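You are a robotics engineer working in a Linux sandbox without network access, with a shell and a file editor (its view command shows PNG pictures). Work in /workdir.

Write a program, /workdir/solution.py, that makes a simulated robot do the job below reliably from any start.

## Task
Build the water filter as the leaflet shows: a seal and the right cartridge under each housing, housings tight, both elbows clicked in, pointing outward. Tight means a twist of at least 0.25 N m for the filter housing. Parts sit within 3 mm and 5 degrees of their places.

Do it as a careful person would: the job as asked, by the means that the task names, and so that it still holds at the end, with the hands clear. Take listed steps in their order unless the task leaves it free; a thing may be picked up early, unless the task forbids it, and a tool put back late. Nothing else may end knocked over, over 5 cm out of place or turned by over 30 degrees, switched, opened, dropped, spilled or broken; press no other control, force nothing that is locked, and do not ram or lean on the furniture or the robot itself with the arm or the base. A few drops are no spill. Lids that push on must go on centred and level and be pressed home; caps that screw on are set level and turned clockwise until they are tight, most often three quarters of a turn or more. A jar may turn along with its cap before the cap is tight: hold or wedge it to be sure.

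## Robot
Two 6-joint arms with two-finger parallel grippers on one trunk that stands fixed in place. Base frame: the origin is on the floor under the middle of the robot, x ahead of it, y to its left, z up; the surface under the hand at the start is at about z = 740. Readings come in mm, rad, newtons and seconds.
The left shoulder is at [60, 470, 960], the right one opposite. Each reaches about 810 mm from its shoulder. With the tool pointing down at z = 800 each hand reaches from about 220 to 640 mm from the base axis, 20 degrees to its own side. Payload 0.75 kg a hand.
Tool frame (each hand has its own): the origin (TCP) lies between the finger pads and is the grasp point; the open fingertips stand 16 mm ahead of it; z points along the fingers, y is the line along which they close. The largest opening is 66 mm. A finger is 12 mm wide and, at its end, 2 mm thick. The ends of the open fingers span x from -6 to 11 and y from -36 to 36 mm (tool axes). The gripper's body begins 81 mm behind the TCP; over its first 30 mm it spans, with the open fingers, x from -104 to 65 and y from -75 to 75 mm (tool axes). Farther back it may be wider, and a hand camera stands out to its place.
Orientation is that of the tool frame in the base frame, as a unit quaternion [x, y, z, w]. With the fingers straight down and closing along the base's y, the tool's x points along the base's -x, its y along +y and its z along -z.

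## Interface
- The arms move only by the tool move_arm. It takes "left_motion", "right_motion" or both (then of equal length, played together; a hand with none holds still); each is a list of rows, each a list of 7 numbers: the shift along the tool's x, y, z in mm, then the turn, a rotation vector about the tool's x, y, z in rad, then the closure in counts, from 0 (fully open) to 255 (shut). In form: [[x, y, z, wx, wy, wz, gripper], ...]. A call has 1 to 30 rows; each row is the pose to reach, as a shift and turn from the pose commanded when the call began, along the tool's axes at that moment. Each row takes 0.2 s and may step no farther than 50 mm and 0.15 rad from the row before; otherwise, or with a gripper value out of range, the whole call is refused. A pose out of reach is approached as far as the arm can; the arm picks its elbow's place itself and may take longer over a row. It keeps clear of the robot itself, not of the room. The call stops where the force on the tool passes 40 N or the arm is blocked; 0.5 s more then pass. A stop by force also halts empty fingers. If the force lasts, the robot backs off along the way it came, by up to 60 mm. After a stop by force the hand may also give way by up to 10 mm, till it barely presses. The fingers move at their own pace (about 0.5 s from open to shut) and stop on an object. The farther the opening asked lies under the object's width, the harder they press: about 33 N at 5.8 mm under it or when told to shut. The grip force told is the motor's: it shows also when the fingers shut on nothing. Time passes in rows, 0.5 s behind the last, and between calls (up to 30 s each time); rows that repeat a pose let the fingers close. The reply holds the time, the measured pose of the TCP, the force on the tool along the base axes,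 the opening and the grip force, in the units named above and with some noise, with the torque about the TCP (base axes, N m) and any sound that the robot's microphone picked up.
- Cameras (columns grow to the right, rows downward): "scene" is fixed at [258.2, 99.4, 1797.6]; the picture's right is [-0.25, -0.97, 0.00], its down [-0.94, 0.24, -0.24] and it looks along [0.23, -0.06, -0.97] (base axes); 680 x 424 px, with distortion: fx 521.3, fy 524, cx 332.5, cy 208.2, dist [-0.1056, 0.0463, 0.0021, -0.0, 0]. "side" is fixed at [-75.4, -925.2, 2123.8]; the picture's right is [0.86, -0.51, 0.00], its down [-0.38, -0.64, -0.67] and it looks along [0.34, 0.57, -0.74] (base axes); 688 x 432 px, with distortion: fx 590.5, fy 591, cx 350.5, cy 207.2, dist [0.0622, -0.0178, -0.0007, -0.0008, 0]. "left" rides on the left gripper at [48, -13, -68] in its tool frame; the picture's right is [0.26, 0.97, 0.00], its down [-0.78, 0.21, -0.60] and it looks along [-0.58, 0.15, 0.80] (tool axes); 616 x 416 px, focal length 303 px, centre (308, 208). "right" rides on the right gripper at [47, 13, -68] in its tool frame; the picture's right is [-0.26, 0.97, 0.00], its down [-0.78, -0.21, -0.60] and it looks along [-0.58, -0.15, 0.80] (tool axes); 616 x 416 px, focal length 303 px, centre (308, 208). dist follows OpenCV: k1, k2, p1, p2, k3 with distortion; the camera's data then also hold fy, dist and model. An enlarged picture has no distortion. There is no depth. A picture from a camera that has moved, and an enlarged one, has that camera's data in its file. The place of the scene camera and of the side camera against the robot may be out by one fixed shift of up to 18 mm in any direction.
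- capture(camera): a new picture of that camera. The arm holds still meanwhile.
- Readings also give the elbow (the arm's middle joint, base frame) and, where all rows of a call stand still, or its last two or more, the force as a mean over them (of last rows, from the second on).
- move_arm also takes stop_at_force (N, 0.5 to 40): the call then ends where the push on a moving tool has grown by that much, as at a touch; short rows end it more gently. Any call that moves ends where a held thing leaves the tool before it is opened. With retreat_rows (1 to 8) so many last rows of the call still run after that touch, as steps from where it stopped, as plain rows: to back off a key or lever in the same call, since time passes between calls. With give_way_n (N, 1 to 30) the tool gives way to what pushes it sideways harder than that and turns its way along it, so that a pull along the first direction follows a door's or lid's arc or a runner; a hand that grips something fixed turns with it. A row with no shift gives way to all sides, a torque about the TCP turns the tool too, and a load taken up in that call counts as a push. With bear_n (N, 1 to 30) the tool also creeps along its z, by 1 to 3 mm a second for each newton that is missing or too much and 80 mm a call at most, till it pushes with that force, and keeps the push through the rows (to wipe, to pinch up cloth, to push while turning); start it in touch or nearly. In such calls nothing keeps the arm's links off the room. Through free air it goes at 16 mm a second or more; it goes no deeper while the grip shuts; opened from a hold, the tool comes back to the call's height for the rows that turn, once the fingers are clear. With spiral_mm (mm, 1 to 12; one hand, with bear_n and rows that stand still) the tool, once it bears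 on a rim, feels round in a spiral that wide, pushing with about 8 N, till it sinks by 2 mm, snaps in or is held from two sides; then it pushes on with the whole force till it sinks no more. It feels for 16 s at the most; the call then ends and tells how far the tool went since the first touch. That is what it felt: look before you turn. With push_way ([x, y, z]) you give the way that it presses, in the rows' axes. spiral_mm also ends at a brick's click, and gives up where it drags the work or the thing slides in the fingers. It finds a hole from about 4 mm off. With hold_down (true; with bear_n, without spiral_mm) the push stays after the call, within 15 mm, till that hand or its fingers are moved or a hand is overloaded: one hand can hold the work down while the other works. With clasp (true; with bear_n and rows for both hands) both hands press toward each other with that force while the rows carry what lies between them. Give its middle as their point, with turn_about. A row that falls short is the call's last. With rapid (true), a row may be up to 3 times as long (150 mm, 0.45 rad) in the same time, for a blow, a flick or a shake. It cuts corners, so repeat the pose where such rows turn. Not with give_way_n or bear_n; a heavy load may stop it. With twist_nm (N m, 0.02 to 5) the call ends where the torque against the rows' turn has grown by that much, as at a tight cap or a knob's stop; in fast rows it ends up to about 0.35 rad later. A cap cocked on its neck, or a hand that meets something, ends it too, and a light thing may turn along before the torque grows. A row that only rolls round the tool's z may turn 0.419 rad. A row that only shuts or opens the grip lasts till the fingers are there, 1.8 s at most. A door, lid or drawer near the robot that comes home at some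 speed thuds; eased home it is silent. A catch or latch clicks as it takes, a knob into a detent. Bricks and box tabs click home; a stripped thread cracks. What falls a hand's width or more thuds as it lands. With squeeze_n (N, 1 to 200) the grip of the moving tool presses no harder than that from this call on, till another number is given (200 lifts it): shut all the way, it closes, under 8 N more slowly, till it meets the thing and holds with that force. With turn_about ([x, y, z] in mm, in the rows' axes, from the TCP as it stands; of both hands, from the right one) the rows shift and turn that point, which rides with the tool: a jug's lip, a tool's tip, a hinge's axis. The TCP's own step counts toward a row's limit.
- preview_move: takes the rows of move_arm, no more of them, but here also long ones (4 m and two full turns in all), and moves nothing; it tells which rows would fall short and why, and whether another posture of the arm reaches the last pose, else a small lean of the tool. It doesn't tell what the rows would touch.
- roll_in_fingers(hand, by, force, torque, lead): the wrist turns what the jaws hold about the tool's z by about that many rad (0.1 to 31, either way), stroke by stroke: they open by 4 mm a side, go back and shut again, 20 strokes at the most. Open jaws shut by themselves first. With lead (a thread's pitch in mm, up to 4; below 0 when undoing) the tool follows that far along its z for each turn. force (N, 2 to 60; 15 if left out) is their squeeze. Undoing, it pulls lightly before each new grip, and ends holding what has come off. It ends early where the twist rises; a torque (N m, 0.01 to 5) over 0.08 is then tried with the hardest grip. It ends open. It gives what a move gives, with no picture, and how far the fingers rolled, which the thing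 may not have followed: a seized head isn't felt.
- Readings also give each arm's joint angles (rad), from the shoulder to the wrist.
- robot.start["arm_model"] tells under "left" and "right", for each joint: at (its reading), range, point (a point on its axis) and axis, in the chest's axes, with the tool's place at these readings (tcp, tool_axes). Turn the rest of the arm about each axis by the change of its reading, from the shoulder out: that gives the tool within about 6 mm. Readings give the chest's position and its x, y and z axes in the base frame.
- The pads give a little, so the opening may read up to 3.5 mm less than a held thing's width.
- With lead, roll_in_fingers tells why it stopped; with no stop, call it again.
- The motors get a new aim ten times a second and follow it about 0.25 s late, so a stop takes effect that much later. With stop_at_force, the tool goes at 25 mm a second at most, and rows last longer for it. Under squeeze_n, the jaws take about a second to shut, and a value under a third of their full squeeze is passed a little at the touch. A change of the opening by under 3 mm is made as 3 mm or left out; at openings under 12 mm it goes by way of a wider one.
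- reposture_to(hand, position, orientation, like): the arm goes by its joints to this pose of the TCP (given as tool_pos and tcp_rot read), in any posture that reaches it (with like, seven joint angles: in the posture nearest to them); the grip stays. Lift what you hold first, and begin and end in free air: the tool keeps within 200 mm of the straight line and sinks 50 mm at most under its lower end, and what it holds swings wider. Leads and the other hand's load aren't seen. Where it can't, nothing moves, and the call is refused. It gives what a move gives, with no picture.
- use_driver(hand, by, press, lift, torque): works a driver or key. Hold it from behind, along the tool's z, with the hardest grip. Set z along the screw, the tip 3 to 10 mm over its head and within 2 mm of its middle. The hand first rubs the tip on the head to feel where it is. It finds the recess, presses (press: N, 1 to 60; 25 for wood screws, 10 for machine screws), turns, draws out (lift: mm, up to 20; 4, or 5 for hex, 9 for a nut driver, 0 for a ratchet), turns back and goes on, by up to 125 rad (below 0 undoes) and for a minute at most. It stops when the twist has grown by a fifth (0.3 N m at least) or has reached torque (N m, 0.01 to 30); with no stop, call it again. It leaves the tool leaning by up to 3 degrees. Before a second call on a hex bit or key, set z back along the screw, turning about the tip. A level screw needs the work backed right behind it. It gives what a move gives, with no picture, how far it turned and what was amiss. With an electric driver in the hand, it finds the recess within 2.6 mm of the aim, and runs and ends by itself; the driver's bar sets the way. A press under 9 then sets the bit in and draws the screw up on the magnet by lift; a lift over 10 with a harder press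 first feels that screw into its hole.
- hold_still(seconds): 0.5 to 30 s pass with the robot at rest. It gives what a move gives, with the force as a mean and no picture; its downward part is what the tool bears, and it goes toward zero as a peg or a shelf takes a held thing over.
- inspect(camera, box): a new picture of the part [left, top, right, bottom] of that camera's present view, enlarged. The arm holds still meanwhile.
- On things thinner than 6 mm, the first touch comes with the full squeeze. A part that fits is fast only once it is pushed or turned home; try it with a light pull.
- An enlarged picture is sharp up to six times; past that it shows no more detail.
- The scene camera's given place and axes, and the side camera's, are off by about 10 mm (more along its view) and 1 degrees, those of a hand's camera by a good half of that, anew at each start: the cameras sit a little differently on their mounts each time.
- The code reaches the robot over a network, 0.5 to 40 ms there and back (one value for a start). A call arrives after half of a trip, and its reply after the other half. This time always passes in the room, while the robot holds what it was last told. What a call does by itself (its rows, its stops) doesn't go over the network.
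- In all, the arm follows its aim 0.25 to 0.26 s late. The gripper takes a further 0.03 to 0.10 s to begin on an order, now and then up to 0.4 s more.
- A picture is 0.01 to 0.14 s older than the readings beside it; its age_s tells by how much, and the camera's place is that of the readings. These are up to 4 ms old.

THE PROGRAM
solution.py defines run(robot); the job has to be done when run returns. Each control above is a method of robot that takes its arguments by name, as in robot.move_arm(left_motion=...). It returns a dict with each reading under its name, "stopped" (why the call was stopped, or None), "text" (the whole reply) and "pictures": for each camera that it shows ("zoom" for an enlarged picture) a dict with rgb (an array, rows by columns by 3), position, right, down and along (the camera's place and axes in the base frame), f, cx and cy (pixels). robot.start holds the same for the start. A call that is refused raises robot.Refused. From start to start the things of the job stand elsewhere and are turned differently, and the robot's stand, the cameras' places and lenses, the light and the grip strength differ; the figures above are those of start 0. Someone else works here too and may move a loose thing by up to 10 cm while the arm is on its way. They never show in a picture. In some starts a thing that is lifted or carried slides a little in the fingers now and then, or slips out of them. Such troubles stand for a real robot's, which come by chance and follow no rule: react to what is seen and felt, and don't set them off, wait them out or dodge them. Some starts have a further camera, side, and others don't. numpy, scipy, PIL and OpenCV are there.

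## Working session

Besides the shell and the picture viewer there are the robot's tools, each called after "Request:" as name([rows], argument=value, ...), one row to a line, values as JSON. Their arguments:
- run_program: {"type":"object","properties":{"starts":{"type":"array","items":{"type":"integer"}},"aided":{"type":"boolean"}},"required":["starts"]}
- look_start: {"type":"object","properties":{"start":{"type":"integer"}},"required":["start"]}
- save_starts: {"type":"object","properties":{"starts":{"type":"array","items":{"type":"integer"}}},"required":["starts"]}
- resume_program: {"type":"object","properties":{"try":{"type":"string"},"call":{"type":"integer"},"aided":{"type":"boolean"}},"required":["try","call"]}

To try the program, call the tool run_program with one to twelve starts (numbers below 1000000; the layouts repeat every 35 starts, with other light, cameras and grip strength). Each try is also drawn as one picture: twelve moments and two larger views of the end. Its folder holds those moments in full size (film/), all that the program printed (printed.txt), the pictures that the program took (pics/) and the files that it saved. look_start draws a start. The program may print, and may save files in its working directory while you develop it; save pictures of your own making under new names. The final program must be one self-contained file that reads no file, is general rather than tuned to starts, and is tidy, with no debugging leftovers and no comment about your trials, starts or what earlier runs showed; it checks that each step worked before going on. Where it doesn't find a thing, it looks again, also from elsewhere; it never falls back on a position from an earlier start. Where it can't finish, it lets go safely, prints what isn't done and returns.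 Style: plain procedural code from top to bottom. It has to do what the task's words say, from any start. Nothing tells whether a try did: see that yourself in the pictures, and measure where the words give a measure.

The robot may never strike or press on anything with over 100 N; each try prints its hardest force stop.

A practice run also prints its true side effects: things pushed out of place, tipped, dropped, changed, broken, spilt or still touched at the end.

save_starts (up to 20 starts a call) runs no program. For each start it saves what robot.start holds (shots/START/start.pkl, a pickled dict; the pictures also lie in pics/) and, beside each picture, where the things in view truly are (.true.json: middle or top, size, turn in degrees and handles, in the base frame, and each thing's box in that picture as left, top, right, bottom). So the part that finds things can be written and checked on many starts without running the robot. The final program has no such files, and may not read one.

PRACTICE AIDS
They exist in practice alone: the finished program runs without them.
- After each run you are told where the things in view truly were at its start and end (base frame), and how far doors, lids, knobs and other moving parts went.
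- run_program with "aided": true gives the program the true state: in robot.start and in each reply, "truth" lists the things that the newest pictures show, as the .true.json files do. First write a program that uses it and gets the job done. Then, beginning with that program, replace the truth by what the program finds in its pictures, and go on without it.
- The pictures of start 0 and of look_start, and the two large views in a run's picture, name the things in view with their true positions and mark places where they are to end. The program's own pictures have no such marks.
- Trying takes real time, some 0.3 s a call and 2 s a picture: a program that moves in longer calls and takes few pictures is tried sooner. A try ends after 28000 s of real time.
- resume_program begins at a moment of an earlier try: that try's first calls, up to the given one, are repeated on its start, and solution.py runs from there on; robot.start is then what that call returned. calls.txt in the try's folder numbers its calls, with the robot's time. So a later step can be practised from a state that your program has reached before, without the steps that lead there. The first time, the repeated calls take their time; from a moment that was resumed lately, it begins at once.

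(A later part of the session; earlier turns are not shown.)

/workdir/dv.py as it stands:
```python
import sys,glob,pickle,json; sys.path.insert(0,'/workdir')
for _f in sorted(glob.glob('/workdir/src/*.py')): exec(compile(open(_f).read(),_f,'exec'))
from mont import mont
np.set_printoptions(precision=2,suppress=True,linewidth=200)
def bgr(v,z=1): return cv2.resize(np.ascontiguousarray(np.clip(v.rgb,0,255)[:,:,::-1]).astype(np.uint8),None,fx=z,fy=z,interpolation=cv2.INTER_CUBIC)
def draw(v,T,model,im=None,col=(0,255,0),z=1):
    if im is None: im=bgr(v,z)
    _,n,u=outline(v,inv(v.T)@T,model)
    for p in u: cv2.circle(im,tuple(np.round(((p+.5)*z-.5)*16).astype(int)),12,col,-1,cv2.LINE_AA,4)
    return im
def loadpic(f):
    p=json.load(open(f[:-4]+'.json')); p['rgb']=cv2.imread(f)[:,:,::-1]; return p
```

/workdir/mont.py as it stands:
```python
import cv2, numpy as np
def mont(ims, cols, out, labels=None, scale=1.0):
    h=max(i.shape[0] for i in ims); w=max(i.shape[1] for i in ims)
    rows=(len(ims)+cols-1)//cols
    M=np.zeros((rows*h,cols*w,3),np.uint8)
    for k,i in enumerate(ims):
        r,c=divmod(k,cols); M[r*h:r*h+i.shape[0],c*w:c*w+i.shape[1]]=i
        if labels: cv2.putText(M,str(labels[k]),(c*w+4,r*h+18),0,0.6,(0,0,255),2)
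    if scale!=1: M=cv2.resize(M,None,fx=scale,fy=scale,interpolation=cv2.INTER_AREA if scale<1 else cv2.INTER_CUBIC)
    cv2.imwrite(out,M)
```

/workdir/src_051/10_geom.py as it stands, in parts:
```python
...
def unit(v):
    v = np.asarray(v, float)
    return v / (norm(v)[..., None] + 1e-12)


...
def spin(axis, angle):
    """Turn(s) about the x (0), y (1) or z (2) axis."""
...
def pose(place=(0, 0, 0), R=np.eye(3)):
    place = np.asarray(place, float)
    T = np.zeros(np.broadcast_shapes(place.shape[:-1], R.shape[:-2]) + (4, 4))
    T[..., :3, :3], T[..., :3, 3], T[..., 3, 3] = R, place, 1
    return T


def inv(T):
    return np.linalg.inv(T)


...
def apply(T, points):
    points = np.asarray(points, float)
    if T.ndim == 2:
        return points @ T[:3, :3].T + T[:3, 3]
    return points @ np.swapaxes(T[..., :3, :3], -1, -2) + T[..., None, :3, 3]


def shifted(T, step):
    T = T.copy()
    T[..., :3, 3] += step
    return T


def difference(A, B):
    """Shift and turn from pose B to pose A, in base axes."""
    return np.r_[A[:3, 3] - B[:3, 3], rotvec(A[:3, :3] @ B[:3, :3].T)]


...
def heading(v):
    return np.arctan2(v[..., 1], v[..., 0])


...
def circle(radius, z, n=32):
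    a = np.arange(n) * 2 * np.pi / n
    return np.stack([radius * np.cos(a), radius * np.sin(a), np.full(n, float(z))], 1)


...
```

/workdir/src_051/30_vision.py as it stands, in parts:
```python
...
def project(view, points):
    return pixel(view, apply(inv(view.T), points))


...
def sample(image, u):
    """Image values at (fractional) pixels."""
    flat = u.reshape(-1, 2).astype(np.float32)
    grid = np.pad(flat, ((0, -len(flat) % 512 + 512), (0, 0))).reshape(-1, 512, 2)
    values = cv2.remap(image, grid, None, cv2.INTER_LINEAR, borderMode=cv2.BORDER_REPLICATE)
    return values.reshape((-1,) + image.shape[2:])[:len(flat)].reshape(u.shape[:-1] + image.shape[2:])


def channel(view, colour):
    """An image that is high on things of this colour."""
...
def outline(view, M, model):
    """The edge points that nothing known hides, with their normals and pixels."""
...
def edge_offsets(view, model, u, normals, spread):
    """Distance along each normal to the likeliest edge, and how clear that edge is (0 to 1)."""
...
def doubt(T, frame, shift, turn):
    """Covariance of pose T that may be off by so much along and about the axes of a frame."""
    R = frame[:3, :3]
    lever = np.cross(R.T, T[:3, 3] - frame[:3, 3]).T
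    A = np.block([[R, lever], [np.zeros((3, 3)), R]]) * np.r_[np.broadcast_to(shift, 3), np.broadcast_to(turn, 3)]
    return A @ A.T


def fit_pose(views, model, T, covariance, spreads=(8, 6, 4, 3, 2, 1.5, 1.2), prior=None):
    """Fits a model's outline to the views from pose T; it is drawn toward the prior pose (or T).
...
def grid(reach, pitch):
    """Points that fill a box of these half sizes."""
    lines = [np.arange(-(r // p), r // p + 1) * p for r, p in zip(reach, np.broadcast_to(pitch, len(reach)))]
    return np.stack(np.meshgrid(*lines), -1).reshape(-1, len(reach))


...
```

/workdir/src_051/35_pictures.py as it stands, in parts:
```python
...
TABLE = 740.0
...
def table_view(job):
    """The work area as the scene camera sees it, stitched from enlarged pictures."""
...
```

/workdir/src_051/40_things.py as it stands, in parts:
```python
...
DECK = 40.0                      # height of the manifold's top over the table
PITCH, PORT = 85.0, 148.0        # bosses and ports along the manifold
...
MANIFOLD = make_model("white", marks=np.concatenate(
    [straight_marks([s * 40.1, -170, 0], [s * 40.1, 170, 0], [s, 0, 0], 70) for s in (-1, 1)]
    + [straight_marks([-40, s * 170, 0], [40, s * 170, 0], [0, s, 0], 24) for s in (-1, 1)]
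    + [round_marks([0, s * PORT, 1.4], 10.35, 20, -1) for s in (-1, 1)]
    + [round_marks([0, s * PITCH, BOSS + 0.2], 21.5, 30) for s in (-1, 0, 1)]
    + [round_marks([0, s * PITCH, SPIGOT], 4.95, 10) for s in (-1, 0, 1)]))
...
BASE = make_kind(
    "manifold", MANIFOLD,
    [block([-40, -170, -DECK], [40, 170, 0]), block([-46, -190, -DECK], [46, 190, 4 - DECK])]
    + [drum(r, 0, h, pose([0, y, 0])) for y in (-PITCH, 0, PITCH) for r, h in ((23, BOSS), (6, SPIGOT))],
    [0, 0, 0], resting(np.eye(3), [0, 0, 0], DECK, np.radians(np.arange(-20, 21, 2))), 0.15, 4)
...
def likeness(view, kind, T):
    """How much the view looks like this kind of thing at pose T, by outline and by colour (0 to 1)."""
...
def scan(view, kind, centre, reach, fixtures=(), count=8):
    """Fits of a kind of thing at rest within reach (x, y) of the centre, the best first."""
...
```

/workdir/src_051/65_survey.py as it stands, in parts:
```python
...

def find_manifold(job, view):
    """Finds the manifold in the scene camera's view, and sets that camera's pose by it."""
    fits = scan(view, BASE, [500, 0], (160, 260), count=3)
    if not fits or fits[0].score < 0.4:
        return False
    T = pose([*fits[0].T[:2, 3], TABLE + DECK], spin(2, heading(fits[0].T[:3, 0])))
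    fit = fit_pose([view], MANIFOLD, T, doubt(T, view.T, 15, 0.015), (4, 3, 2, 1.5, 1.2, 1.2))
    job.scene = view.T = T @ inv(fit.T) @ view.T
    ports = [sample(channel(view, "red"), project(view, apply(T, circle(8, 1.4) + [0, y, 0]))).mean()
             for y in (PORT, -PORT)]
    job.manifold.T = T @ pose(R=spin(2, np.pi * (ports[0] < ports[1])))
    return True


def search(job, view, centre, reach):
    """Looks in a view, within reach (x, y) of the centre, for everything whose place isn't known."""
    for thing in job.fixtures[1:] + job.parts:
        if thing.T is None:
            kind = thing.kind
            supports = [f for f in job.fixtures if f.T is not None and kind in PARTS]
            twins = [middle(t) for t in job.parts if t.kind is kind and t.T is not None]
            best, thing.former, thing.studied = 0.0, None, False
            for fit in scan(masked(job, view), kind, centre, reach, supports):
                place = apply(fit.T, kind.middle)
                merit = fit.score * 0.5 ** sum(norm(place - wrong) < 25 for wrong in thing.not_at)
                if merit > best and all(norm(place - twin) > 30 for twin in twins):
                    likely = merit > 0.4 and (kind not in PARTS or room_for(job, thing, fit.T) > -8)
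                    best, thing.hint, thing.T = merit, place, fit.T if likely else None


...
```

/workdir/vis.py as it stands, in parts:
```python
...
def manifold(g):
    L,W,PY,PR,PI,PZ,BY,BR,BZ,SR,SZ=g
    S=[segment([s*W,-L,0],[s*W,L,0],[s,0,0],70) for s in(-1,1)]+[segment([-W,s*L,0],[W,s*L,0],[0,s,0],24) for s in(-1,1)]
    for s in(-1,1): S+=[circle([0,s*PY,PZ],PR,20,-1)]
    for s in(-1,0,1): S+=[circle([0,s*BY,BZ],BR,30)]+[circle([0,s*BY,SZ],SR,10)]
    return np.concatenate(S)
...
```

```bash
cd /workdir; cat > t_m.py <<'EOF'
from dv import *
d='runs/051_start1003/pics/'
class R:
    def __init__(s):
        s.start={'pictures':{'scene':loadpic(d+'000_scene.png')}}; s.k=3
    def inspect(s,camera,box):
        s.k+=1; return {'pictures':{'zoom':loadpic(d+'%03d_zoom.png'%s.k)}}
job=Record(robot=R(),scene=None)
view=table_view(job)
print(view.rgb.shape)
im=bgr(view)
fits=scan(view, BASE, [500, 0], (160, 260), count=6)
for f in fits:
    print(f.score,f.share,f.count,f.T[:3,3],np.degrees(heading(f.T[:3,0])))
draw(view,fits[0].T,MANIFOLD,im)
image=channel(view,'white'); print(np.median(image[::8,::8]), np.percentile(image,[5,25,75,95,99]))
cv2.imwrite('v/m.jpg',im)
EOF
python t_m.py
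```

```text
(1086, 1069, 3)
0.3908129959395321 0.5603448275862069 195 [541.93  39.22 779.58] -0.08043079098298803
0.27951499977306393 0.45689655172413796 159 [541.81 -45.14 779.8 ] -0.07368616587608692
0.27942797541871245 0.3275862068965517 114 [540.5    2.47 780.3 ] 0.667367142191794
0.2527534971295911 0.3936781609195402 137 [542.07 122.95 779.93] -0.10474282606071507
0.22394592702038366 0.1925287356321839 67 [539.1  150.82 780.1 ] -0.16274307653944245
0.20785608865639915 0.2988505747126437 104 [ 541.33 -128.97  779.98] -0.2836748675459056
8.699795 [8.08 8.3  8.81 9.02 9.13]
```

View /workdir/v/m.jpg

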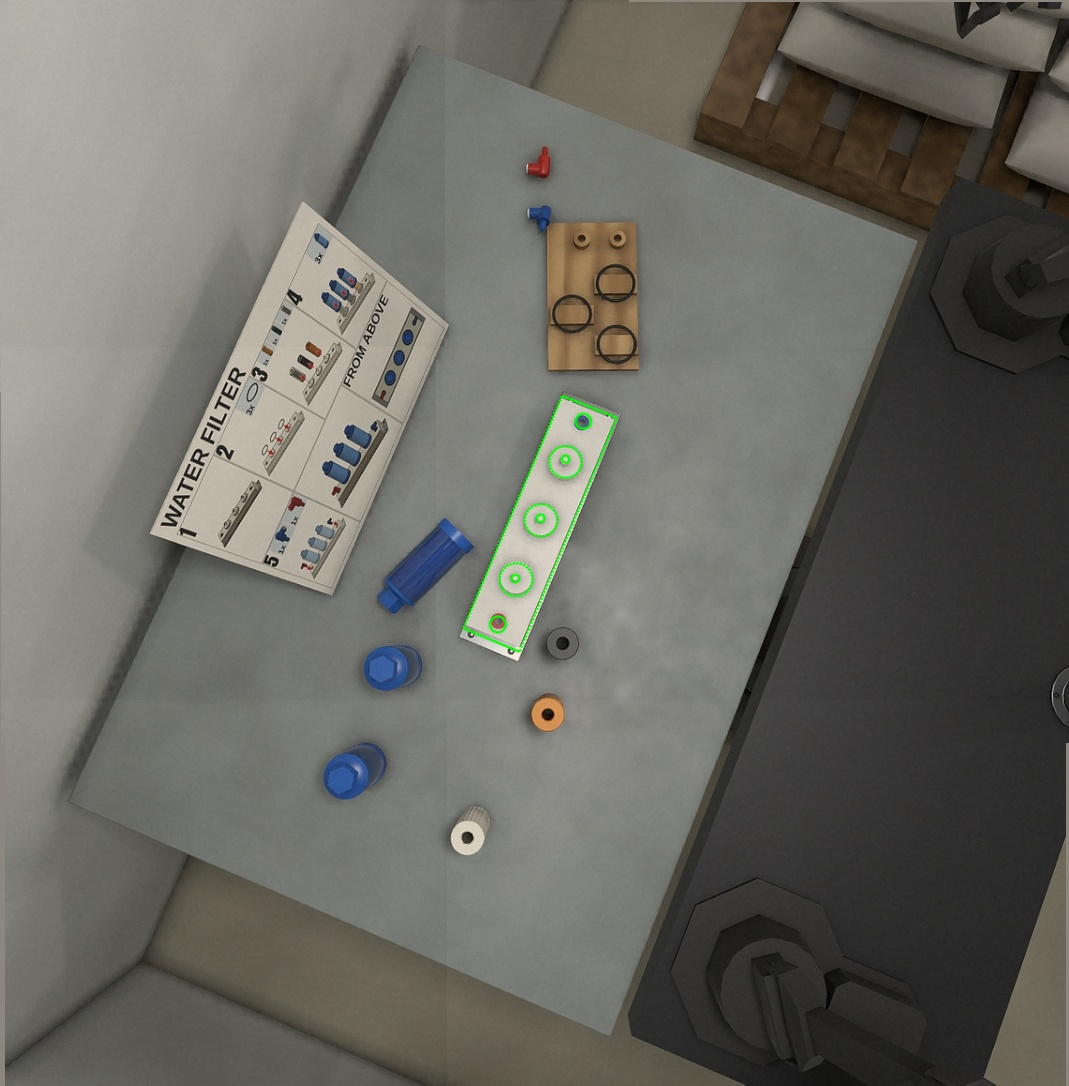

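```bash
cd /workdir; cat > t_m2.py <<'EOF'
from dv import *
from multiprocessing import Pool
class R:
    def __init__(s,d):
        s.start={'pictures':{'scene':loadpic(d+'000_scene.png')}}; s.f=iter(sorted(glob.glob(d+'*_zoom.png'),key=lambda f:int(f.split('/')[-1].split('_')[0])))
    def inspect(s,camera,box):
        return {'pictures':{'zoom':loadpic(next(s.f))}}
def one(d):
    try:
        view=table_view(Record(robot=R(d+'/pics/'),scene=None))
    except Exception as e: return d,str(e)
    fits=scan(view, BASE, [500, 0], (160, 260), count=3)
    T = pose([*fits[0].T[:2, 3], TABLE + DECK], spin(2, heading(fits[0].T[:3, 0])))
    fit = fit_pose([view], MANIFOLD, T, doubt(T, view.T, 15, 0.015), (4, 3, 2, 1.5, 1.2, 1.2))
    return d,[round(f.score,2) for f in fits],[round(f.share,2) for f in fits],'refit %.2f %.2f'%(fit.share,likeness(view,BASE,fit.T)),fits[0].T[:3,3].round()
ds=sorted(glob.glob('runs/051_*')+glob.glob('runs/042_*')+glob.glob('runs/040_*')+glob.glob('runs/038_*')+glob.glob('runs/037_*'))
with Pool(4) as p:
    for r in p.imap(one,ds): print(*r)
EOF
nproc; python t_m2.py; python - <<'EOF'
import cv2
im=cv2.imread('/workdir/runs/051_start1003/pics/006_zoom.png'); print(im.shape)
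EOF
```

```text
2
runs/037_start15 [np.float64(0.76), np.float64(0.41), np.float64(0.41)] [np.float64(1.0), np.float64(0.57), np.float64(0.55)] refit 1.00 0.77 [479. 115. 778.]
runs/037_start18 [np.float64(0.79), np.float64(0.42), np.float64(0.42)] [np.float64(1.0), np.float64(0.55), np.float64(0.58)] refit 1.00 0.79 [483.  46. 779.]
runs/037_start19 [np.float64(0.78), np.float64(0.45), np.float64(0.41)] [np.float64(1.0), np.float64(0.59), np.float64(0.55)] refit 1.00 0.78 [482.  64. 779.]
runs/037_start22 [np.float64(0.66), np.float64(0.37), np.float64(0.34)] [np.float64(0.94), np.float64(0.55), np.float64(0.54)] refit 0.99 0.71 [505.   1. 778.]
runs/037_start23 [np.float64(0.76), np.float64(0.41), np.float64(0.39)] [np.float64(0.99), np.float64(0.57), np.float64(0.54)] refit 0.99 0.76 [544.  40. 780.]
runs/037_start28 [np.float64(0.65), np.float64(0.41), np.float64(0.41)] [np.float64(0.84), np.float64(0.59), np.float64(0.57)] refit 1.00 0.78 [512.  54. 779.]
runs/037_start32 [np.float64(0.77), np.float64(0.47), np.float64(0.41)] [np.float64(0.99), np.float64(0.62), np.float64(0.53)] refit 0.99 0.77 [534. -58. 781.]
runs/037_start33 [np.float64(0.79), np.float64(0.42), np.float64(0.42)] [np.float64(0.99), np.float64(0.54), np.float64(0.56)] refit 0.99 0.79 [480. -15. 781.]
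runs/037_start34 [np.float64(0.69), np.float64(0.43), np.float64(0.42)] [np.float64(0.9), np.float64(0.59), np.float64(0.55)] refit 0.89 0.69 [534. -22. 780.]
runs/037_start37 [np.float64(0.6), np.float64(0.37), np.float64(0.35)] [np.float64(0.83), np.float64(0.55), np.float64(0.41)] refit 0.93 0.68 [486. 106. 779.]
runs/037_start60 [np.float64(0.78), np.float64(0.43), np.float64(0.42)] [np.float64(0.99), np.float64(0.55), np.float64(0.55)] refit 0.99 0.79 [495. -88. 783.]
runs/037_start9 [np.float64(0.61), np.float64(0.41), np.float64(0.41)] [np.float64(0.78), np.float64(0.57), np.float64(0.56)] refit 1.00 0.79 [469. 104. 779.]
runs/038_start10 [np.float64(0.6), np.float64(0.37), np.float64(0.37)] [np.float64(0.8), np.float64(0.58), np.float64(0.54)] refit 0.99 0.75 [521.  -7. 779.]
runs/038_start11 [np.float64(0.72), np.float64(0.4), np.float64(0.4)] [np.float64(0.95), np.float64(0.57), np.float64(0.55)] refit 0.96 0.76 [460.  -9. 779.]
runs/038_start12 [np.float64(0.65), np.float64(0.41), np.float64(0.4)] [np.float64(0.86), np.float64(0.54), np.float64(0.53)] refit 0.87 0.66 [445.  52. 781.]
runs/038_start13 [np.float64(0.53), np.float64(0.36), np.float64(0.36)] [np.float64(0.71), np.float64(0.54), np.float64(0.47)] refit 1.00 0.79 [480.  14. 779.]
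runs/038_start14 [np.float64(0.68), np.float64(0.44), np.float64(0.43)] [np.float64(0.89), np.float64(0.57), np.float64(0.56)] refit 0.88 0.68 [501. -28. 780.]
runs/038_start16 [np.float64(0.68), np.float64(0.4), np.float64(0.35)] [np.float64(0.89), np.float64(0.55), np.float64(0.43)] refit 0.99 0.72 [477.  -0. 779.]
runs/038_start28 [np.float64(0.65), np.float64(0.41), np.float64(0.41)] [np.float64(0.84), np.float64(0.59), np.float64(0.57)] refit 1.00 0.78 [512.  54. 779.]
runs/038_start3 [np.float64(0.77), np.float64(0.4), np.float64(0.4)] [np.float64(0.99), np.float64(0.55), np.float64(0.55)] refit 0.99 0.76 [472. -25. 781.]
runs/038_start5 [np.float64(0.72), np.float64(0.42), np.float64(0.41)] [np.float64(0.91), np.float64(0.56), np.float64(0.56)] refit 1.00 0.79 [474.   2. 779.]
runs/038_start6 [np.float64(0.63), np.float64(0.41), np.float64(0.39)] [np.float64(0.8), np.float64(0.56), np.float64(0.57)] refit 0.99 0.78 [486.  19. 779.]
runs/038_start7 [np.float64(0.69), np.float64(0.43), np.float64(0.4)] [np.float64(0.87), np.float64(0.6), np.float64(0.53)] refit 1.00 0.78 [493. -29. 781.]
runs/038_start8 [np.float64(0.77), np.float64(0.42), np.float64(0.42)] [np.float64(0.99), np.float64(0.57), np.float64(0.57)] refit 0.99 0.77 [472.   8. 778.]
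runs/040_start14 [np.float64(0.68), np.float64(0.44), np.float64(0.43)] [np.float64(0.89), np.float64(0.57), np.float64(0.56)] refit 0.88 0.68 [501. -28. 780.]
runs/040_start17 [np.float64(0.77), np.float64(0.43), np.float64(0.35)] [np.float64(0.98), np.float64(0.61), np.float64(0.44)] refit 0.88 0.77 [509.   7. 779.]
runs/040_start20 [np.float64(0.52), np.float64(0.36), np.float64(0.34)] [np.float64(0.72), np.float64(0.53), np.float64(0.42)] refit 0.77 0.59 [467.  11. 779.]
runs/040_start21 [np.float64(0.56), np.float64(0.37), np.float64(0.33)] [np.float64(0.74), np.float64(0.49), np.float64(0.43)] refit 0.77 0.59 [473. -31. 781.]
runs/040_start23 [np.float64(0.76), np.float64(0.41), np.float64(0.39)] [np.float64(0.99), np.float64(0.57), np.float64(0.54)] refit 0.99 0.76 [544.  40. 780.]
runs/040_start24 [np.float64(0.54), np.float64(0.34), np.float64(0.33)] [np.float64(0.73), np.float64(0.47), np.float64(0.41)] refit 0.74 0.57 [482.  50. 779.]
runs/040_start26 [np.float64(0.78), np.float64(0.43), np.float64(0.42)] [np.float64(1.0), np.float64(0.56), np.float64(0.57)] refit 0.99 0.79 [461. -28. 778.]
runs/040_start27 [np.float64(0.78), np.float64(0.44), np.float64(0.42)] [np.float64(1.0), np.float64(0.58), np.float64(0.54)] refit 1.00 0.78 [472. -15. 782.]
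runs/040_start28 [np.float64(0.65), np.float64(0.41), np.float64(0.41)] [np.float64(0.84), np.float64(0.58), np.float64(0.57)] refit 1.00 0.78 [512.  54. 779.]
runs/040_start29 [np.float64(0.79), np.float64(0.45), np.float64(0.42)] [np.float64(1.0), np.float64(0.63), np.float64(0.56)] refit 1.00 0.79 [485.  93. 780.]
runs/040_start30 [np.float64(0.63), np.float64(0.36), np.float64(0.35)] [np.float64(1.0), np.float64(0.57), np.float64(0.56)] refit 1.00 0.73 [460. 105. 778.]
runs/040_start31 [np.float64(0.79), np.float64(0.44), np.float64(0.44)] [np.float64(1.0), np.float64(0.57), np.float64(0.6)] refit 1.00 0.79 [470.  -9. 781.]
runs/042_start101 [np.float64(0.68), np.float64(0.43), np.float64(0.42)] [np.float64(0.92), np.float64(0.57), np.float64(0.57)] refit 0.92 0.69 [504.  -5. 780.]
runs/042_start112 [np.float64(0.68), np.float64(0.4), np.float64(0.36)] [np.float64(0.91), np.float64(0.57), np.float64(0.43)] refit 0.92 0.69 [473. -54. 781.]
runs/042_start123 [np.float64(0.6), np.float64(0.42), np.float64(0.41)] [np.float64(0.77), np.float64(0.59), np.float64(0.57)] refit 1.00 0.79 [491.  37. 779.]
runs/042_start134 [np.float64(0.66), np.float64(0.43), np.float64(0.41)] [np.float64(0.86), np.float64(0.64), np.float64(0.54)] refit 1.00 0.78 [454.  88. 778.]
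runs/042_start145 [np.float64(0.79), np.float64(0.43), np.float64(0.38)] [np.float64(1.0), np.float64(0.58), np.float64(0.42)] refit 1.00 0.79 [462. -20. 780.]
runs/042_start156 [np.float64(0.78), np.float64(0.44), np.float64(0.41)] [np.float64(1.0), np.float64(0.59), np.float64(0.55)] refit 1.00 0.78 [468.   6. 780.]
runs/042_start167 [np.float64(0.79), np.float64(0.44), np.float64(0.42)] [np.float64(1.0), np.float64(0.59), np.float64(0.57)] refit 1.00 0.79 [476.  11. 779.]
runs/042_start178 [np.float64(0.7), np.float64(0.42), np.float64(0.4)] [np.float64(0.91), np.float64(0.56), np.float64(0.55)] refit 1.00 0.79 [487.  -0. 779.]
runs/042_start21 [np.float64(0.56), np.float64(0.37), np.float64(0.33)] [np.float64(0.74), np.float64(0.49), np.float64(0.43)] refit 0.77 0.59 [473. -31. 781.]
runs/042_start27 [np.float64(0.78), np.float64(0.44), np.float64(0.42)] [np.float64(1.0), np.float64(0.58), np.float64(0.54)] refit 1.00 0.78 [472. -15. 782.]
runs/042_start28 [np.float64(0.65), np.float64(0.41), np.float64(0.41)] [np.float64(0.84), np.float64(0.59), np.float64(0.57)] refit 1.00 0.78 [512.  54. 779.]
runs/042_start29 [np.float64(0.79), np.float64(0.45), np.float64(0.42)] [np.float64(1.0), np.float64(0.63), np.float64(0.56)] refit 1.00 0.79 [485.  93. 780.]
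runs/051_start1000 [np.float64(0.78), np.float64(0.43), np.float64(0.43)] [np.float64(1.0), np.float64(0.59), np.float64(0.58)] refit 1.00 0.78 [461.  -2. 780.]
runs/051_start1001 [np.float64(0.79), np.float64(0.44), np.float64(0.42)] [np.float64(1.0), np.float64(0.59), np.float64(0.56)] refit 1.00 0.79 [478.  -6. 782.]
runs/051_start1002 [np.float64(0.73), np.float64(0.45), np.float64(0.43)] [np.float64(0.97), np.float64(0.58), np.float64(0.59)] refit 1.00 0.73 [480. -10. 779.]
runs/051_start1003 [np.float64(0.39), np.float64(0.28), np.float64(0.25)] [np.float64(0.56), np.float64(0.33), np.float64(0.39)] refit 0.99 0.63 [542.  39. 780.]
runs/051_start1004 [np.float64(0.56), np.float64(0.38), np.float64(0.34)] [np.float64(0.73), np.float64(0.52), np.float64(0.34)] refit 0.93 0.71 [492.  50. 779.]
runs/051_start1005 [np.float64(0.54), np.float64(0.38), np.float64(0.37)] [np.float64(0.72), np.float64(0.54), np.float64(0.52)] refit 0.99 0.77 [458. -93. 779.]
runs/051_start1006 [np.float64(0.78), np.float64(0.42), np.float64(0.42)] [np.float64(1.0), np.float64(0.56), np.float64(0.56)] refit 1.00 0.78 [481. -63. 779.]
runs/051_start1007 [np.float64(0.7), np.float64(0.44), np.float64(0.4)] [np.float64(0.93), np.float64(0.61), np.float64(0.56)] refit 0.93 0.70 [460. -33. 780.]
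runs/051_start1008 [np.float64(0.55), np.float64(0.39), np.float64(0.39)] [np.float64(0.73), np.float64(0.57), np.float64(0.56)] refit 0.72 0.68 [533.  37. 780.]
runs/051_start1009 [np.float64(0.43), np.float64(0.31), np.float64(0.28)] [np.float64(0.53), np.float64(0.35), np.float64(0.36)] refit 0.99 0.77 [464. 126. 780.]
runs/051_start1010 [np.float64(0.77), np.float64(0.45), np.float64(0.42)] [np.float64(1.0), np.float64(0.61), np.float64(0.56)] refit 1.00 0.77 [473.  91. 781.]
runs/051_start1011 [np.float64(0.72), np.float64(0.39), np.float64(0.39)] [np.float64(0.93), np.float64(0.51), np.float64(0.52)] refit 0.93 0.73 [481.  -7. 779.]
(423, 680, 3)
```

```bash
cd /workdir; cat src/60_calibration.py src/50_room.py
```

```text
# ---------------------------------------------------------------- calibration

ARM_SPREAD = np.array([[2.0, 2.0, 2.0, 0.006, 0.007, 0.001],      # how far an arm's stand may be off,
                       [0.02, 0.008, 0.008, 0.05, 0.04, 0.05],    # its joints' readings,
                       [0.3, 0.3, 0.3, 0.002, 0.002, 0.002]])     # and its camera's mount as the fingers give it


def masked(job, view, but=()):
    """Notes in the view what the arms and the known things, but these, hide."""
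    view.hidden = np.full(view.rgb.shape[:2], 1e4, np.float32)
    for thing in job.parts + [f for f in job.fixtures if f.kind is LEAFLET]:
        if thing.T is not None and not any(thing is t for t in but):
            hide_behind(view, thing.T, thing.kind.model.pieces)
    for arm in job.arms.values():
        T = tool(arm)
        for side in (-1, 1):
            sections = [finger_section(z, arm.width, side) for z in (16, -15, -30, -40, -47, -54, -61, -68, -76)]
            hide_behind(view, T, [np.vstack(pair) for pair in zip(sections, sections[1:])])
        centres, radii = arm_balls(arm, joints(arm))
        for centre, radius in zip(apply(inv(view.T), centres), radii):
            if centre[2] > 3 * radius:
                u = np.clip(pixel(view, centre), -5000, 5000).astype(int)
                cv2.circle(view.hidden, u.tolist(), int(1.2 * radius * view.f[0] / centre[2]), float(centre[2]), -1)
    return view


def hand_view(job, arm):
    picture = job.robot.capture(camera=arm.hand)["pictures"][arm.hand]
    return as_view(picture, tool(arm) @ arm.mount)


def find_mount(arm, view):
    """Measures from the fingers' edges in a view how the camera sits on the gripper."""
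    model, place = finger_model(arm.width), np.eye(4)
    view = Record(**{**vars(view), "T": arm.nominal_mount, "hidden": None})
    covariance = doubt(place, view.T, 6, 0.01)
    starts = [best_start(view, model, [place], pose(grid((18, 18, 4), 2) + [0, 0, z]), 3) for z in (-12, -4, 4, 12)]
    fit = max((fit_pose([view], model, T, covariance, prior=place) for T in starts), key=lambda fit: fit.share)
    if fit.share > max(0.7, arm.mount_share):
        arm.mount_share = fit.share
        arm.mount = arm.finger_mount = inv(fit.T) @ view.T


def find_manifold_in(job, view):
    """Fit of the manifold in a hand camera's view, or None."""
    T, eye = job.manifold.T, view.T[:3, 3]
    turns = Rotation.from_rotvec(grid((0.2, 0.2, 0.08), (0.012, 0.012, 0.04)) @ view.T[:3, :3].T).as_matrix()
    starts = [T, best_start(view, MANIFOLD, [T], pose(eye - turns @ eye, turns), 2.0)]
    fit = max((fit_pose([view], MANIFOLD, S, doubt(S, view.T, 30, 0.08), (12, 10, 8, 6, 4, 3, 2, 1.5, 1.2, 1.2))
               for S in starts), key=lambda fit: fit.share * fit.count)
    return fit if fit.share > 0.7 and fit.count > 110 else None


def calibrate(job):
    """Solves for the manifold's place and each arm's stand, joint offsets and camera mount from all sightings."""
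    start = job.manifold.T

    def unpack(x):
        manifold = pose(start[:3, 3] + x[:3], spin(2, x[3]) @ start[:3, :3])
        return manifold, {hand: (arm.nominal_stand @ twist(y[0]), y[1], arm.finger_mount @ twist(y[2]))
                          for (hand, arm), y in zip(job.arms.items(), x[4:].reshape(2, 3, 6))}

    def errors(x):
        manifold, own = unpack(x)
        rows = [x / spread]
        for s in job.sightings:
            stand, offsets, mount = own[s.hand]
            rows.append(s.weight @ difference(forward(stand, s.read + offsets) @ mount @ s.manifold, manifold))
        return np.concatenate(rows)

    spread = np.r_[30, 30, 0.01, 0.02, np.tile(ARM_SPREAD.ravel(), 2)]
    x = np.zeros(len(spread))
    for _ in range(3):
        e = errors(x)
        J = np.stack([(errors(x + step) - e) * 1e3 for step in np.diag(spread * 1e-3)], 1)
        x -= spread * np.linalg.lstsq(J, e, rcond=None)[0]
    manifold, own = unpack(x)
    for hand, arm in job.arms.items():
        arm.stand, arm.offsets, arm.mount = own[hand]
    move = manifold @ inv(start)
    job.scene = move @ job.scene
    for thing in job.fixtures + job.parts:
        if thing.T is not None:
            thing.T = move @ thing.T


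def sight_manifold(job, arm):
    """Takes a picture of the manifold and adds it to the calibration; tells whether that worked."""
    view = hand_view(job, arm)
    if arm.mount_share < 0.95:
        find_mount(arm, view)
        view.T = tool(arm) @ arm.mount
    fit = find_manifold_in(job, masked(job, view))
    if fit is None:
        return False
    covariance = 0.4 * np.linalg.inv(fit.info) + doubt(fit.T, tool(arm), 0.25, 0.0012)
    job.sightings.append(Record(hand=arm.hand, read=arm.read, manifold=inv(view.T) @ fit.T,
                                weight=np.linalg.inv(np.linalg.cholesky(covariance))))
    calibrate(job)
    return True


def viewpoints(job, arm, target, distances, tilts, room=30, over=0.38):
    """Reachable postures in which the hand camera has the target so far over the picture's middle."""
    toward = heading(target - shoulder(arm))
    R = np.array([tool_axes(tilt, toward + swing, roll) for tilt in tilts for swing in np.linspace(-1.2, 1.2, 7)
                  for roll in fan(4)])
    ahead = arm.mount[:3, :3] @ unit([0, -over, 1])
    T = np.concatenate([pose(target - R @ (arm.mount[:3, 3] + d * ahead), R) for d in distances])
    q = inverse(arm.stand, T)
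    q = q[slack(q) > 0.1]
    return q[travel_room(job, arm, q) > room] if len(q) else q


def calibrate_arm(job, arm, count=6):
    """Looks at the manifold from postures as unlike each other as can be."""
    taken = []
    for _ in range(2 * count):
        seen = sum(s.hand == arm.hand for s in job.sightings)
        if seen >= count:
            break
        target = apply(job.manifold.T, [0, -30 * SIDE[arm.hand], 0])
        if seen:
            q = viewpoints(job, arm, target, (200, 260, 320), (0.15, 0.5, 0.85))
        else:
            q = viewpoints(job, arm, target, (340, 380), (0.3, 0.5), 55)
        if not len(q):
            break
        if seen:
            choice = q[norm((q[:, None] - taken) * [2, 2, 2, 1, 1.5, 0.5]).min(1).argmax()]
        else:
            choice = q[np.argsort(np.abs(q[:, 3]) + np.abs(q[:, 5]))[3 * len(taken) % len(q)]]
        taken.append(choice)
        if travel(job, arm, choice):
            sight_manifold(job, arm)
    return sum(s.hand == arm.hand for s in job.sightings) >= count - 1


# ---------------------------------------------------------------- room for the arms

PAD = 3.0  # the pads' middle along the tool's x


def finger_section(z, opening, side):
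    """Corners of a finger's cross section at the tool's z."""
    back = 16 - z
    xs = (max(-1.85 - 0.346 * back, -32), min(8.03 + 0.205 * back + 0.7 * max(back - 55, 0), 38))
    ys = (0.09 * back, min(1.5 + 0.418 * back, 31))
    return np.array([[x, side * (opening / 2 + y), z] for x in xs for y in ys])


def finger_model(opening):
    """The edges of the two fingers that stand out in their own camera's picture."""
    marks = []
    for side in (-1, 1):
        tip, root = finger_section(16, opening, side), finger_section(-27, opening, side)
        marks += [straight_marks(tip[0], root[0], [0, -side, 0], 36)[1:],
                  straight_marks(tip[3], root[3], [1, 0, 0], 36)[1:],
                  straight_marks(tip[0], tip[2], [0, -side, 0], 14)[1:-1]]
    return make_model("black", marks=np.concatenate(marks), contrast=0.1)


def finger_points(opening):
    sections = [finger_section(z, opening, side) for side in (-1, 1) for z in (16, 8, -2, -14, -28, -44, -60, -76)]
    return np.concatenate([np.vstack([s, (s[1] + s[3]) / 2]) for s in sections])


GRIPPER_BALLS = np.array(
    [[x, y, -100, 21] for x in (-14, 18) for y in (-58, -29, 0, 29, 58)]
    + [[-50, 0, -108, 22], [-80, 0, -108, 30], [-90, 0, -135, 30], [35, 0, -100, 18],
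       [0, 0, -135, 38], [0, 0, -170, 38], [0, 0, -200, 38]], float)


PLATFORM = block([-300, -700, 500], [190, 700, 848])    # what the arms stand on, with the room that they leave it


def arm_balls(arm, q):
    """Centres and radii of balls that cover the gripper's body, its camera and the arm's links."""
    T, elbow, wrist, _ = chain(arm.stand, q)
    balls = np.vstack([GRIPPER_BALLS] + [np.r_[apply(M, [0, 0, -11]), 20] for M in (arm.mount, arm.nominal_mount)])
    links = [wrist + t * (elbow - wrist) for t in np.linspace(0.15, 1, 7)]
    links += [elbow + t * (shoulder(arm) - elbow) for t in np.linspace(0.2, 0.8, 4)]
    centres = np.concatenate([apply(T, balls[:, :3]), np.stack(links, -2)], -2)
    return centres, np.r_[balls[:, 3], np.full(len(links), 45.0)]


def surface_points(kind):
    """Points spread over a thing's blocks, in its own frame."""
    points = []
    for part in kind.blocks:
        levels = np.linspace(-part.half[2], part.half[2], int(part.half[2] / 15) + 2)
        rings = lathe(*[(part.half[0], z) for z in levels], n=8)
        points.append(apply(part.T, rings if part.is_round else cuboid(-part.half, part.half)))
    return np.concatenate(points)


def obstacles(job, but=()):
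    """The blocks, in the base frame, of everything known that no hand holds."""
    held = [arm.held for arm in job.arms.values()]
    things = [t for t in job.fixtures + job.parts if t.T is not None and not any(t is left for left in [*but, *held])]
    return [PLATFORM] + [Record(T=thing.T @ part.T, half=part.half, is_round=part.is_round)
                         for thing in things for part in thing.kind.blocks]


def clearance(blocks, points, radii=0.0, table=True):
    """For each set of balls or points (..., n, 3), its least distance from the blocks and the table."""
    radii = np.broadcast_to(radii, points.shape[-2])
    sets = points.reshape((-1,) + points.shape[-2:]).astype(np.float32)
    least = np.minimum((sets[..., 2] - TABLE - radii).min(1) if table else np.full(len(sets), 60.0), 60)
    low, high = (sets - radii[:, None]).min(1), (sets + radii[:, None]).max(1)
    for part in blocks:
        extent = np.abs(part.T[:3, :3]) @ part.half + 40
        near = ((low < part.T[:3, 3] + extent) & (high > part.T[:3, 3] - extent)).all(1) & (least > -5)
        if near.any():
            own = np.abs(apply(inv(part.T), sets[near]))
            if part.is_round:
                beyond = np.stack([np.hypot(own[..., 0], own[..., 1]) - part.half[0], own[..., 2] - part.half[2]], -1)
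            else:
                beyond = own - part.half
            distance = norm(np.maximum(beyond, 0)) + np.minimum(beyond.max(-1), 0)
            least[near] = np.minimum(least[near], (distance - radii).min(1))
    return least.reshape(points.shape[:-2])


def room_for(job, thing, T):
    """How far a thing at pose T would be from all other things."""
    return clearance(obstacles(job, [thing]), apply(T, surface_points(thing.kind)), table=False)


def other_arm(job, arm):
    return next(other for other in job.arms.values() if other is not arm)


def arm_spheres(arm, q):
    """Balls that cover the whole arm with its fingers and its load."""
    centres, radii = arm_balls(arm, q)
    extra = np.array([[0, s * (arm.width / 2 + y), z, r] for s in (-1, 1)
                      for y, z, r in ((2, 8, 10), (6, -12, 16), (12, -45, 28))], float)
    if arm.held:
        load = apply(arm.hold, surface_points(arm.held.kind))
        extra = np.vstack([extra, np.c_[load, np.zeros(len(load))]])
    return np.concatenate([centres, apply(forward(arm.stand, q), extra[:, :3])], -2), np.r_[radii, extra[:, 3]]


def apart(points, radii, arm, q):
    """For each set of balls, its least distance from an arm in a posture."""
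    centres, their_radii = arm_spheres(arm, q)
    return (norm(points[..., None, :] - centres) - np.reshape(radii, (-1, 1)) - their_radii).min((-1, -2))


def travel_room(job, arm, q):
    """Clearance of the arm and its load in these postures."""
    own = finger_points(arm.width)
    if arm.held:
        own = np.vstack([own, apply(arm.hold, surface_points(arm.held.kind))])
    centres, radii = arm_balls(arm, q)
    points = np.concatenate([apply(forward(arm.stand, q), own), centres], -2)
    other = other_arm(job, arm)
    return np.minimum(clearance(obstacles(job), points, np.r_[np.zeros(len(own)), radii]),
                      apart(*arm_spheres(arm, q), other, joints(other)) - 15)


def parked(arm):
    return inverse(arm.stand, pose([270, -620 * SIDE[arm.hand], 1100], tool_axes(0, -0.6 * SIDE[arm.hand])))


def withdrawn(arm, q, up, back):
    """The posture with the tool so far higher, and so far back along its own axis."""
    T = shifted(forward(arm.stand, q) @ pose([0, 0, -back]), up * UP)
    while inverse(arm.stand, T)[2] < JOINT_LOW[2]:
        T = shifted(T, 10 * unit(shoulder(arm) - T[:3, 3]))
    via = inverse(arm.stand, T)
    return via if slack(via) > 0 and np.abs(via - q)[3:].max() < 1 else q - [0, (up + back) / 500, 0, 0, 0, 0]


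def route(job, arm, goal):
    """Postures that lead to the goal posture with room all along, or None."""
    start = joints(arm)
    steps = ((60, 0), (20, 70), (120, 0), (100, 70), (200, 0), (280, 0))
    outs, ins = ([[]] + [[withdrawn(arm, q, *step)] for step in steps] for q in (start, goal))
    ways = [outs[a] + ins[b] + [goal] for a, b in sorted(np.ndindex(len(outs), len(ins)), key=sum)]
    ways += [out + [parked(arm)] + into + [goal] for out, into in zip(outs, ins)]
    at_ends = travel_room(job, arm, np.array([start, goal]))
    best = (-np.inf, None)
    for way in ways:
        path = np.concatenate([np.linspace(a, b, int(np.abs(b - a) @ [25, 25, 20, 9, 9, 4]) + 2)
                               for a, b in zip([start] + way, way)])
        places = forward(arm.stand, path)[:, :3, 3]
        gone = np.r_[0, np.cumsum(norm(np.diff(places, axis=0)) + 60 * np.abs(np.diff(path, axis=0)).max(1))]
        wanted, needed = (np.minimum(np.minimum(at_ends[0] + rate * gone, at_ends[1] + rate * (gone[-1] - gone)), most)
                          for rate, most in ((0.15, 37), (0.05, 22)))
        room = travel_room(job, arm, path)
        spare = (room - wanted).min()
        if spare > -2:
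            return way
        if (room - needed).min() > -7:
            best = max(best, (spare, way), key=lambda item: item[0])
    return best[1]


def travel(job, arm, goal):
    """Takes the arm to a posture by a free way; tells whether it got there."""
    way = route(job, arm, goal)
    if way is None:
        return False
    arm.trim = np.zeros(6)
    if follow(job, arm, way, pace=0.7 if arm.held else 1.0, rest=2):
        return False
    if norm(difference(forward(arm.stand, goal), tool(arm))[:3]) > 8:
        guess_aim(arm)
    return True
```

```bash
cd /workdir; python - <<'EOF'
from ed import sub
s=open('src/65_survey.py').read()
a=s.index('def find_manifold(job, view):'); b=s.index('def search(')
s=s[:a]+'''def find_manifold(job, view, turn):
    """Finds the manifold in a view whose axes may be off by this turn, and corrects the view's pose by it."""
    found = []
    for rough in scan(view, BASE, [500, 0], (160, 260), count=3):
        T = pose([*rough.T[:2, 3], TABLE + DECK], spin(2, heading(rough.T[:3, 0])))
        for farther in grid([36], 12) * unit(T[:3, 3] - view.T[:3, 3]):
            fit = fit_pose([view], MANIFOLD, shifted(T, farther), doubt(T, view.T, 15, turn), (4, 3, 2, 1.5, 1.2, 1.2))
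            found.append((fit.count, fit, T))
    _, fit, T = max(found, key=lambda item: item[0], default=(0, None, None))
    if fit is None or fit.share < 0.7:
        return False
    view.T = T @ inv(fit.T) @ view.T
    ports = [sample(channel(view, "red"), project(view, apply(T, circle(8, 1.4) + [0, y, 0]))).mean()
             for y in (PORT, -PORT)]
    job.manifold.T = T @ pose(R=spin(2, np.pi * (ports[0] < ports[1])))
    return True


'''+s[b:]
open('src/65_survey.py','w').write(s)
EOF
cat > t_m3.py <<'EOF'
from dv import *
import dv,time
from multiprocessing import Pool
class R:
    def __init__(s,d):
        s.start={'pictures':{'scene':loadpic(d+'000_scene.png')}}; s.f=iter(sorted(glob.glob(d+'*_zoom.png'),key=lambda f:int(f.split('/')[-1].split('_')[0])))
    def inspect(s,camera,box):
        return {'pictures':{'zoom':loadpic(next(s.f))}}
def one(d):
    view=table_view(Record(robot=R(d+'/pics/'),scene=None))
    job=Record(manifold=Record(T=None)); T0=view.T.copy(); t=time.time()
    log=[]; f=dv.fit_pose
    def g(*a,**k):
        r=f(*a,**k); log.append(r); return r
    dv.fit_pose=g
    ok=find_manifold(job,view,0.015); dv.fit_pose=f
    M=job.manifold.T
    fits=log[3:]
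    return d,ok,'best',[ '%.2f'%r.share for r in fits[:7]],'others %.2f'%max(r.share for r in fits[7:]), M is not None and (M[:3,3].round(), round(np.degrees(heading(M[:3,0])))), (difference(view.T,T0)*[1,1,1,57,57,57]).round(1),'%.1fs'%(time.time()-t)
ds=sorted(glob.glob('runs/051_*')+glob.glob('runs/042_*')+glob.glob('runs/040_*'))
with Pool(2) as p:
    for r in p.imap(one,ds): print(*r)
EOF
python t_m3.py | tr -d "'"
```

```text
runs/040_start14 True best [0.88, 0.88, 0.89, 0.88, 0.88, 0.88, 0.88] others 0.57 (array([501., -28., 780.]), 0) [ 2.3  0.5 -1.3 -0.   0.1 -0. ] 1.4s
runs/040_start17 True best [0.88, 0.88, 0.88, 0.88, 0.88, 0.88, 0.88] others 0.55 (array([509.,   7., 780.]), 0) [ 2.4  3.8  2.6 -0.2  0.1  0. ] 1.5s
runs/040_start20 True best [0.58, 0.76, 0.77, 0.77, 0.77, 0.78, 0.79] others 0.53 (array([467.,  11., 780.]), 0) [-0.5 -3.  25.8 -0.1 -0.2  0.2] 1.3s
runs/040_start21 True best [0.77, 0.77, 0.77, 0.77, 0.77, 0.77, 0.76] others 0.49 (array([473., -31., 780.]), 0) [ -6.6  -3.  -16.2   0.2  -0.2  -0. ] 1.2s
runs/040_start23 True best [0.99, 0.99, 0.99, 0.99, 0.99, 0.99, 0.99] others 0.57 (array([544.,  40., 780.]), 0) [ 5.3 -0.8  2.5  0.   0.2  0. ] 0.9s
runs/040_start24 True best [0.75, 0.75, 0.74, 0.74, 0.74, 0.74, 0.74] others 0.46 (array([482.,  50., 780.]), 0) [-0.1  1.  10.3 -0.  -0.1  0. ] 1.4s
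runs/040_start26 True best [0.99, 0.99, 0.99, 0.99, 0.99, 0.99, 0.99] others 0.56 (array([461., -28., 780.]), -1) [-3.6 10.5  4.1 -0.6 -0.2 -0.1] 1.0s
runs/040_start27 True best [1.00, 1.00, 1.00, 1.00, 1.00, 1.00, 1.00] others 0.59 (array([472., -15., 780.]), 0) [ 2.6  2.5 -7.4 -0.1  0.1  0. ] 1.1s
runs/040_start28 True best [1.00, 1.00, 1.00, 1.00, 1.00, 1.00, 1.00] others 0.56 (array([512.,  54., 780.]), 0) [-5.7  2.2 17.5 -0.2 -0.1 -0.1] 0.9s
runs/040_start29 True best [1.00, 1.00, 1.00, 1.00, 1.00, 1.00, 1.00] others 0.61 (array([485.,  93., 780.]), 0) [ 4.4 -1.   2.   0.1  0.2  0. ] 1.3s
runs/040_start30 True best [1.00, 1.00, 1.00, 1.00, 1.00, 1.00, 1.00] others 0.56 (array([460., 105., 780.]), 0) [-5.7  1.1 11.  -0.  -0.2  0. ] 0.9s
runs/040_start31 True best [1.00, 1.00, 1.00, 1.00, 1.00, 1.00, 1.00] others 0.58 (array([470.,  -9., 780.]), 0) [ 0.9 -4.4 -1.8  0.2  0.  -0. ] 1.3s
runs/042_start101 True best [0.87, 0.90, 0.91, 0.92, 0.92, 0.92, 0.92] others 0.55 (array([504.,  -5., 780.]), 0) [-2.7 -2.7  1.6  0.1 -0.1 -0. ] 1.7s
runs/042_start112 True best [0.92, 0.93, 0.92, 0.92, 0.93, 0.92, 0.92] others 0.56 (array([473., -54., 780.]), 0) [-7.9  3.9 -8.8 -0.2 -0.3 -0. ] 1.4s
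runs/042_start123 True best [1.00, 1.00, 1.00, 1.00, 1.00, 1.00, 1.00] others 0.59 (array([491.,  37., 780.]), 0) [ 0.1  6.5 28.   0.   0.4  0.1] 1.6s
runs/042_start134 True best [1.00, 1.00, 1.00, 1.00, 1.00, 1.00, 1.00] others 0.61 (array([454.,  88., 780.]), -1) [-5.9  3.1 15.  -0.  -0.2  0.1] 1.1s
runs/042_start145 True best [1.00, 1.00, 1.00, 1.00, 1.00, 1.00, 1.00] others 0.58 (array([462., -20., 780.]), 0) [-4.8 -5.5 -2.1  0.2 -0.2 -0. ] 1.5s
runs/042_start156 True best [1.00, 1.00, 1.00, 1.00, 1.00, 1.00, 1.00] others 0.59 (array([468.,   6., 780.]), 0) [ 3.6  5.9  0.4 -0.2  0.1 -0. ] 1.5s
runs/042_start167 True best [1.00, 1.00, 1.00, 1.00, 1.00, 1.00, 1.00] others 0.58 (array([476.,  11., 780.]), 0) [-2.4  3.9  3.5 -0.2 -0.1 -0.1] 1.2s
runs/042_start178 True best [1.00, 1.00, 1.00, 1.00, 1.00, 1.00, 1.00] others 0.57 (array([487.,  -0., 780.]), -1) [ 3.7  9.8 17.1 -0.3  0.4 -0. ] 1.7s
runs/042_start21 True best [0.77, 0.77, 0.77, 0.77, 0.77, 0.77, 0.76] others 0.49 (array([473., -31., 780.]), 0) [ -6.6  -3.1 -16.2   0.2  -0.2  -0. ] 1.3s
runs/042_start27 True best [1.00, 1.00, 1.00, 1.00, 1.00, 1.00, 1.00] others 0.59 (array([472., -15., 780.]), 0) [ 2.6  2.4 -7.4 -0.1  0.1  0. ] 1.3s
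runs/042_start28 True best [1.00, 1.00, 1.00, 1.00, 1.00, 1.00, 1.00] others 0.56 (array([512.,  54., 780.]), 0) [-5.8  2.2 17.5 -0.2 -0.1 -0.1] 1.0s
runs/042_start29 True best [1.00, 1.00, 1.00, 1.00, 1.00, 1.00, 1.00] others 0.61 (array([485.,  93., 780.]), 0) [ 4.4 -1.   1.9  0.1  0.2  0. ] 1.3s
runs/051_start1000 True best [1.00, 1.00, 1.00, 1.00, 1.00, 1.00, 1.00] others 0.59 (array([461.,  -2., 780.]), 1) [-3.3 -6.1 -0.5  0.3 -0.2  0. ] 1.1s
runs/051_start1001 True best [1.00, 1.00, 1.00, 1.00, 1.00, 1.00, 1.00] others 0.59 (array([478.,  -6., 780.]), 0) [ 8.9  1.8 -6.5 -0.1  0.4 -0.1] 1.0s
runs/051_start1002 True best [1.00, 1.00, 1.00, 1.00, 1.00, 1.00, 1.00] others 0.59 (array([480., -10., 780.]), 1) [-1.1 -9.3 10.1  0.5 -0.1 -0.1] 1.4s
runs/051_start1003 True best [0.57, 0.99, 0.99, 0.99, 0.99, 0.99, 0.99] others 0.57 (array([542.,  39., 780.]), 0) [-1.1 -2.2 34.1  0.3  0.1  0. ] 1.4s
runs/051_start1004 True best [0.93, 0.93, 0.93, 0.93, 0.93, 0.93, 0.93] others 0.55 (array([492.,  50., 780.]), 0) [ 6.3 -0.3 27.4  0.1  0.1 -0.1] 1.6s
runs/051_start1005 True best [0.99, 0.99, 0.99, 0.99, 0.99, 0.98, 0.98] others 0.57 (array([458., -93., 780.]), -1) [-9.2  8.1 28.3 -0.3 -0.1 -0.3] 1.0s
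runs/051_start1006 True best [1.00, 1.00, 1.00, 1.00, 1.00, 1.00, 1.00] others 0.56 (array([481., -63., 780.]), 0) [ 3.5 -8.7  5.   0.5  0.2  0.1] 1.0s
runs/051_start1007 True best [0.93, 0.93, 0.93, 0.93, 0.93, 0.93, 0.93] others 0.60 (array([460., -33., 780.]), 0) [ -1.9 -10.6  -0.4   0.5  -0.1  -0. ] 1.2s
runs/051_start1008 True best [0.64, 0.66, 0.69, 0.72, 0.72, 0.72, 0.72] others 0.52 (array([533.,  37., 780.]), 0) [ 1.8 -6.1 29.   0.2  0.1  0. ] 1.0s
runs/051_start1009 True best [0.43, 0.42, 0.99, 0.99, 0.99, 0.99, 0.99] others 0.61 (array([464., 126., 780.]), 1) [-14.3  20.   40.2  -0.4  -0.1   0.4] 1.0s
runs/051_start1010 True best [1.00, 1.00, 1.00, 1.00, 1.00, 1.00, 1.00] others 0.61 (array([473.,  91., 780.]), 0) [ 7.6 -2.8  1.3  0.2  0.4 -0. ] 0.8s
runs/051_start1011 True best [0.93, 0.93, 0.93, 0.93, 0.93, 0.93, 0.93] others 0.52 (array([481.,  -7., 780.]), 0) [ 9.5 -1.  11.9  0.1  0.6  0.1] 0.9s
```

```bash
cd /workdir; cat > t_m4.py <<'EOF'
from dv import *
class R:
    def __init__(s,d):
        s.start={'pictures':{'scene':loadpic(d+'000_scene.png')}}; s.f=iter(sorted(glob.glob(d+'*_zoom.png'),key=lambda f:int(f.split('/')[-1].split('_')[0])))
    def inspect(s,camera,box):
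        return {'pictures':{'zoom':loadpic(next(s.f))}}
ims=[]
for d in ('runs/051_start1008','runs/040_start24','runs/040_start20'):
    view=table_view(Record(robot=R(d+'/pics/'),scene=None))
    job=Record(manifold=Record(T=None)); find_manifold(job,view,0.015)
    T=job.manifold.T; z=3
    im=bgr(view,z); raw=im.copy()
    pts,n,u=outline(view,inv(view.T)@T,MANIFOLD); off,clear=edge_offsets(view,MANIFOLD,u,n,1.2)
    for p,o,c in zip(u,off,clear): cv2.circle(im,tuple(np.round(((p+.5)*z-.5)).astype(int)),2,(0,255,0) if abs(o)<1.2 and c>.35 else (0,0,255),-1)
    c=(project(view,T[:3,3])*z).astype(int)
    ims.append(im[max(c[1]-450,0):c[1]+450,max(c[0]-330,0):c[0]+330])
cv2.imwrite('v/m.jpg',np.hstack([cv2.resize(i,(500,680)) for i in ims]))
EOF
python t_m4.py
```

```text
(no output)
```

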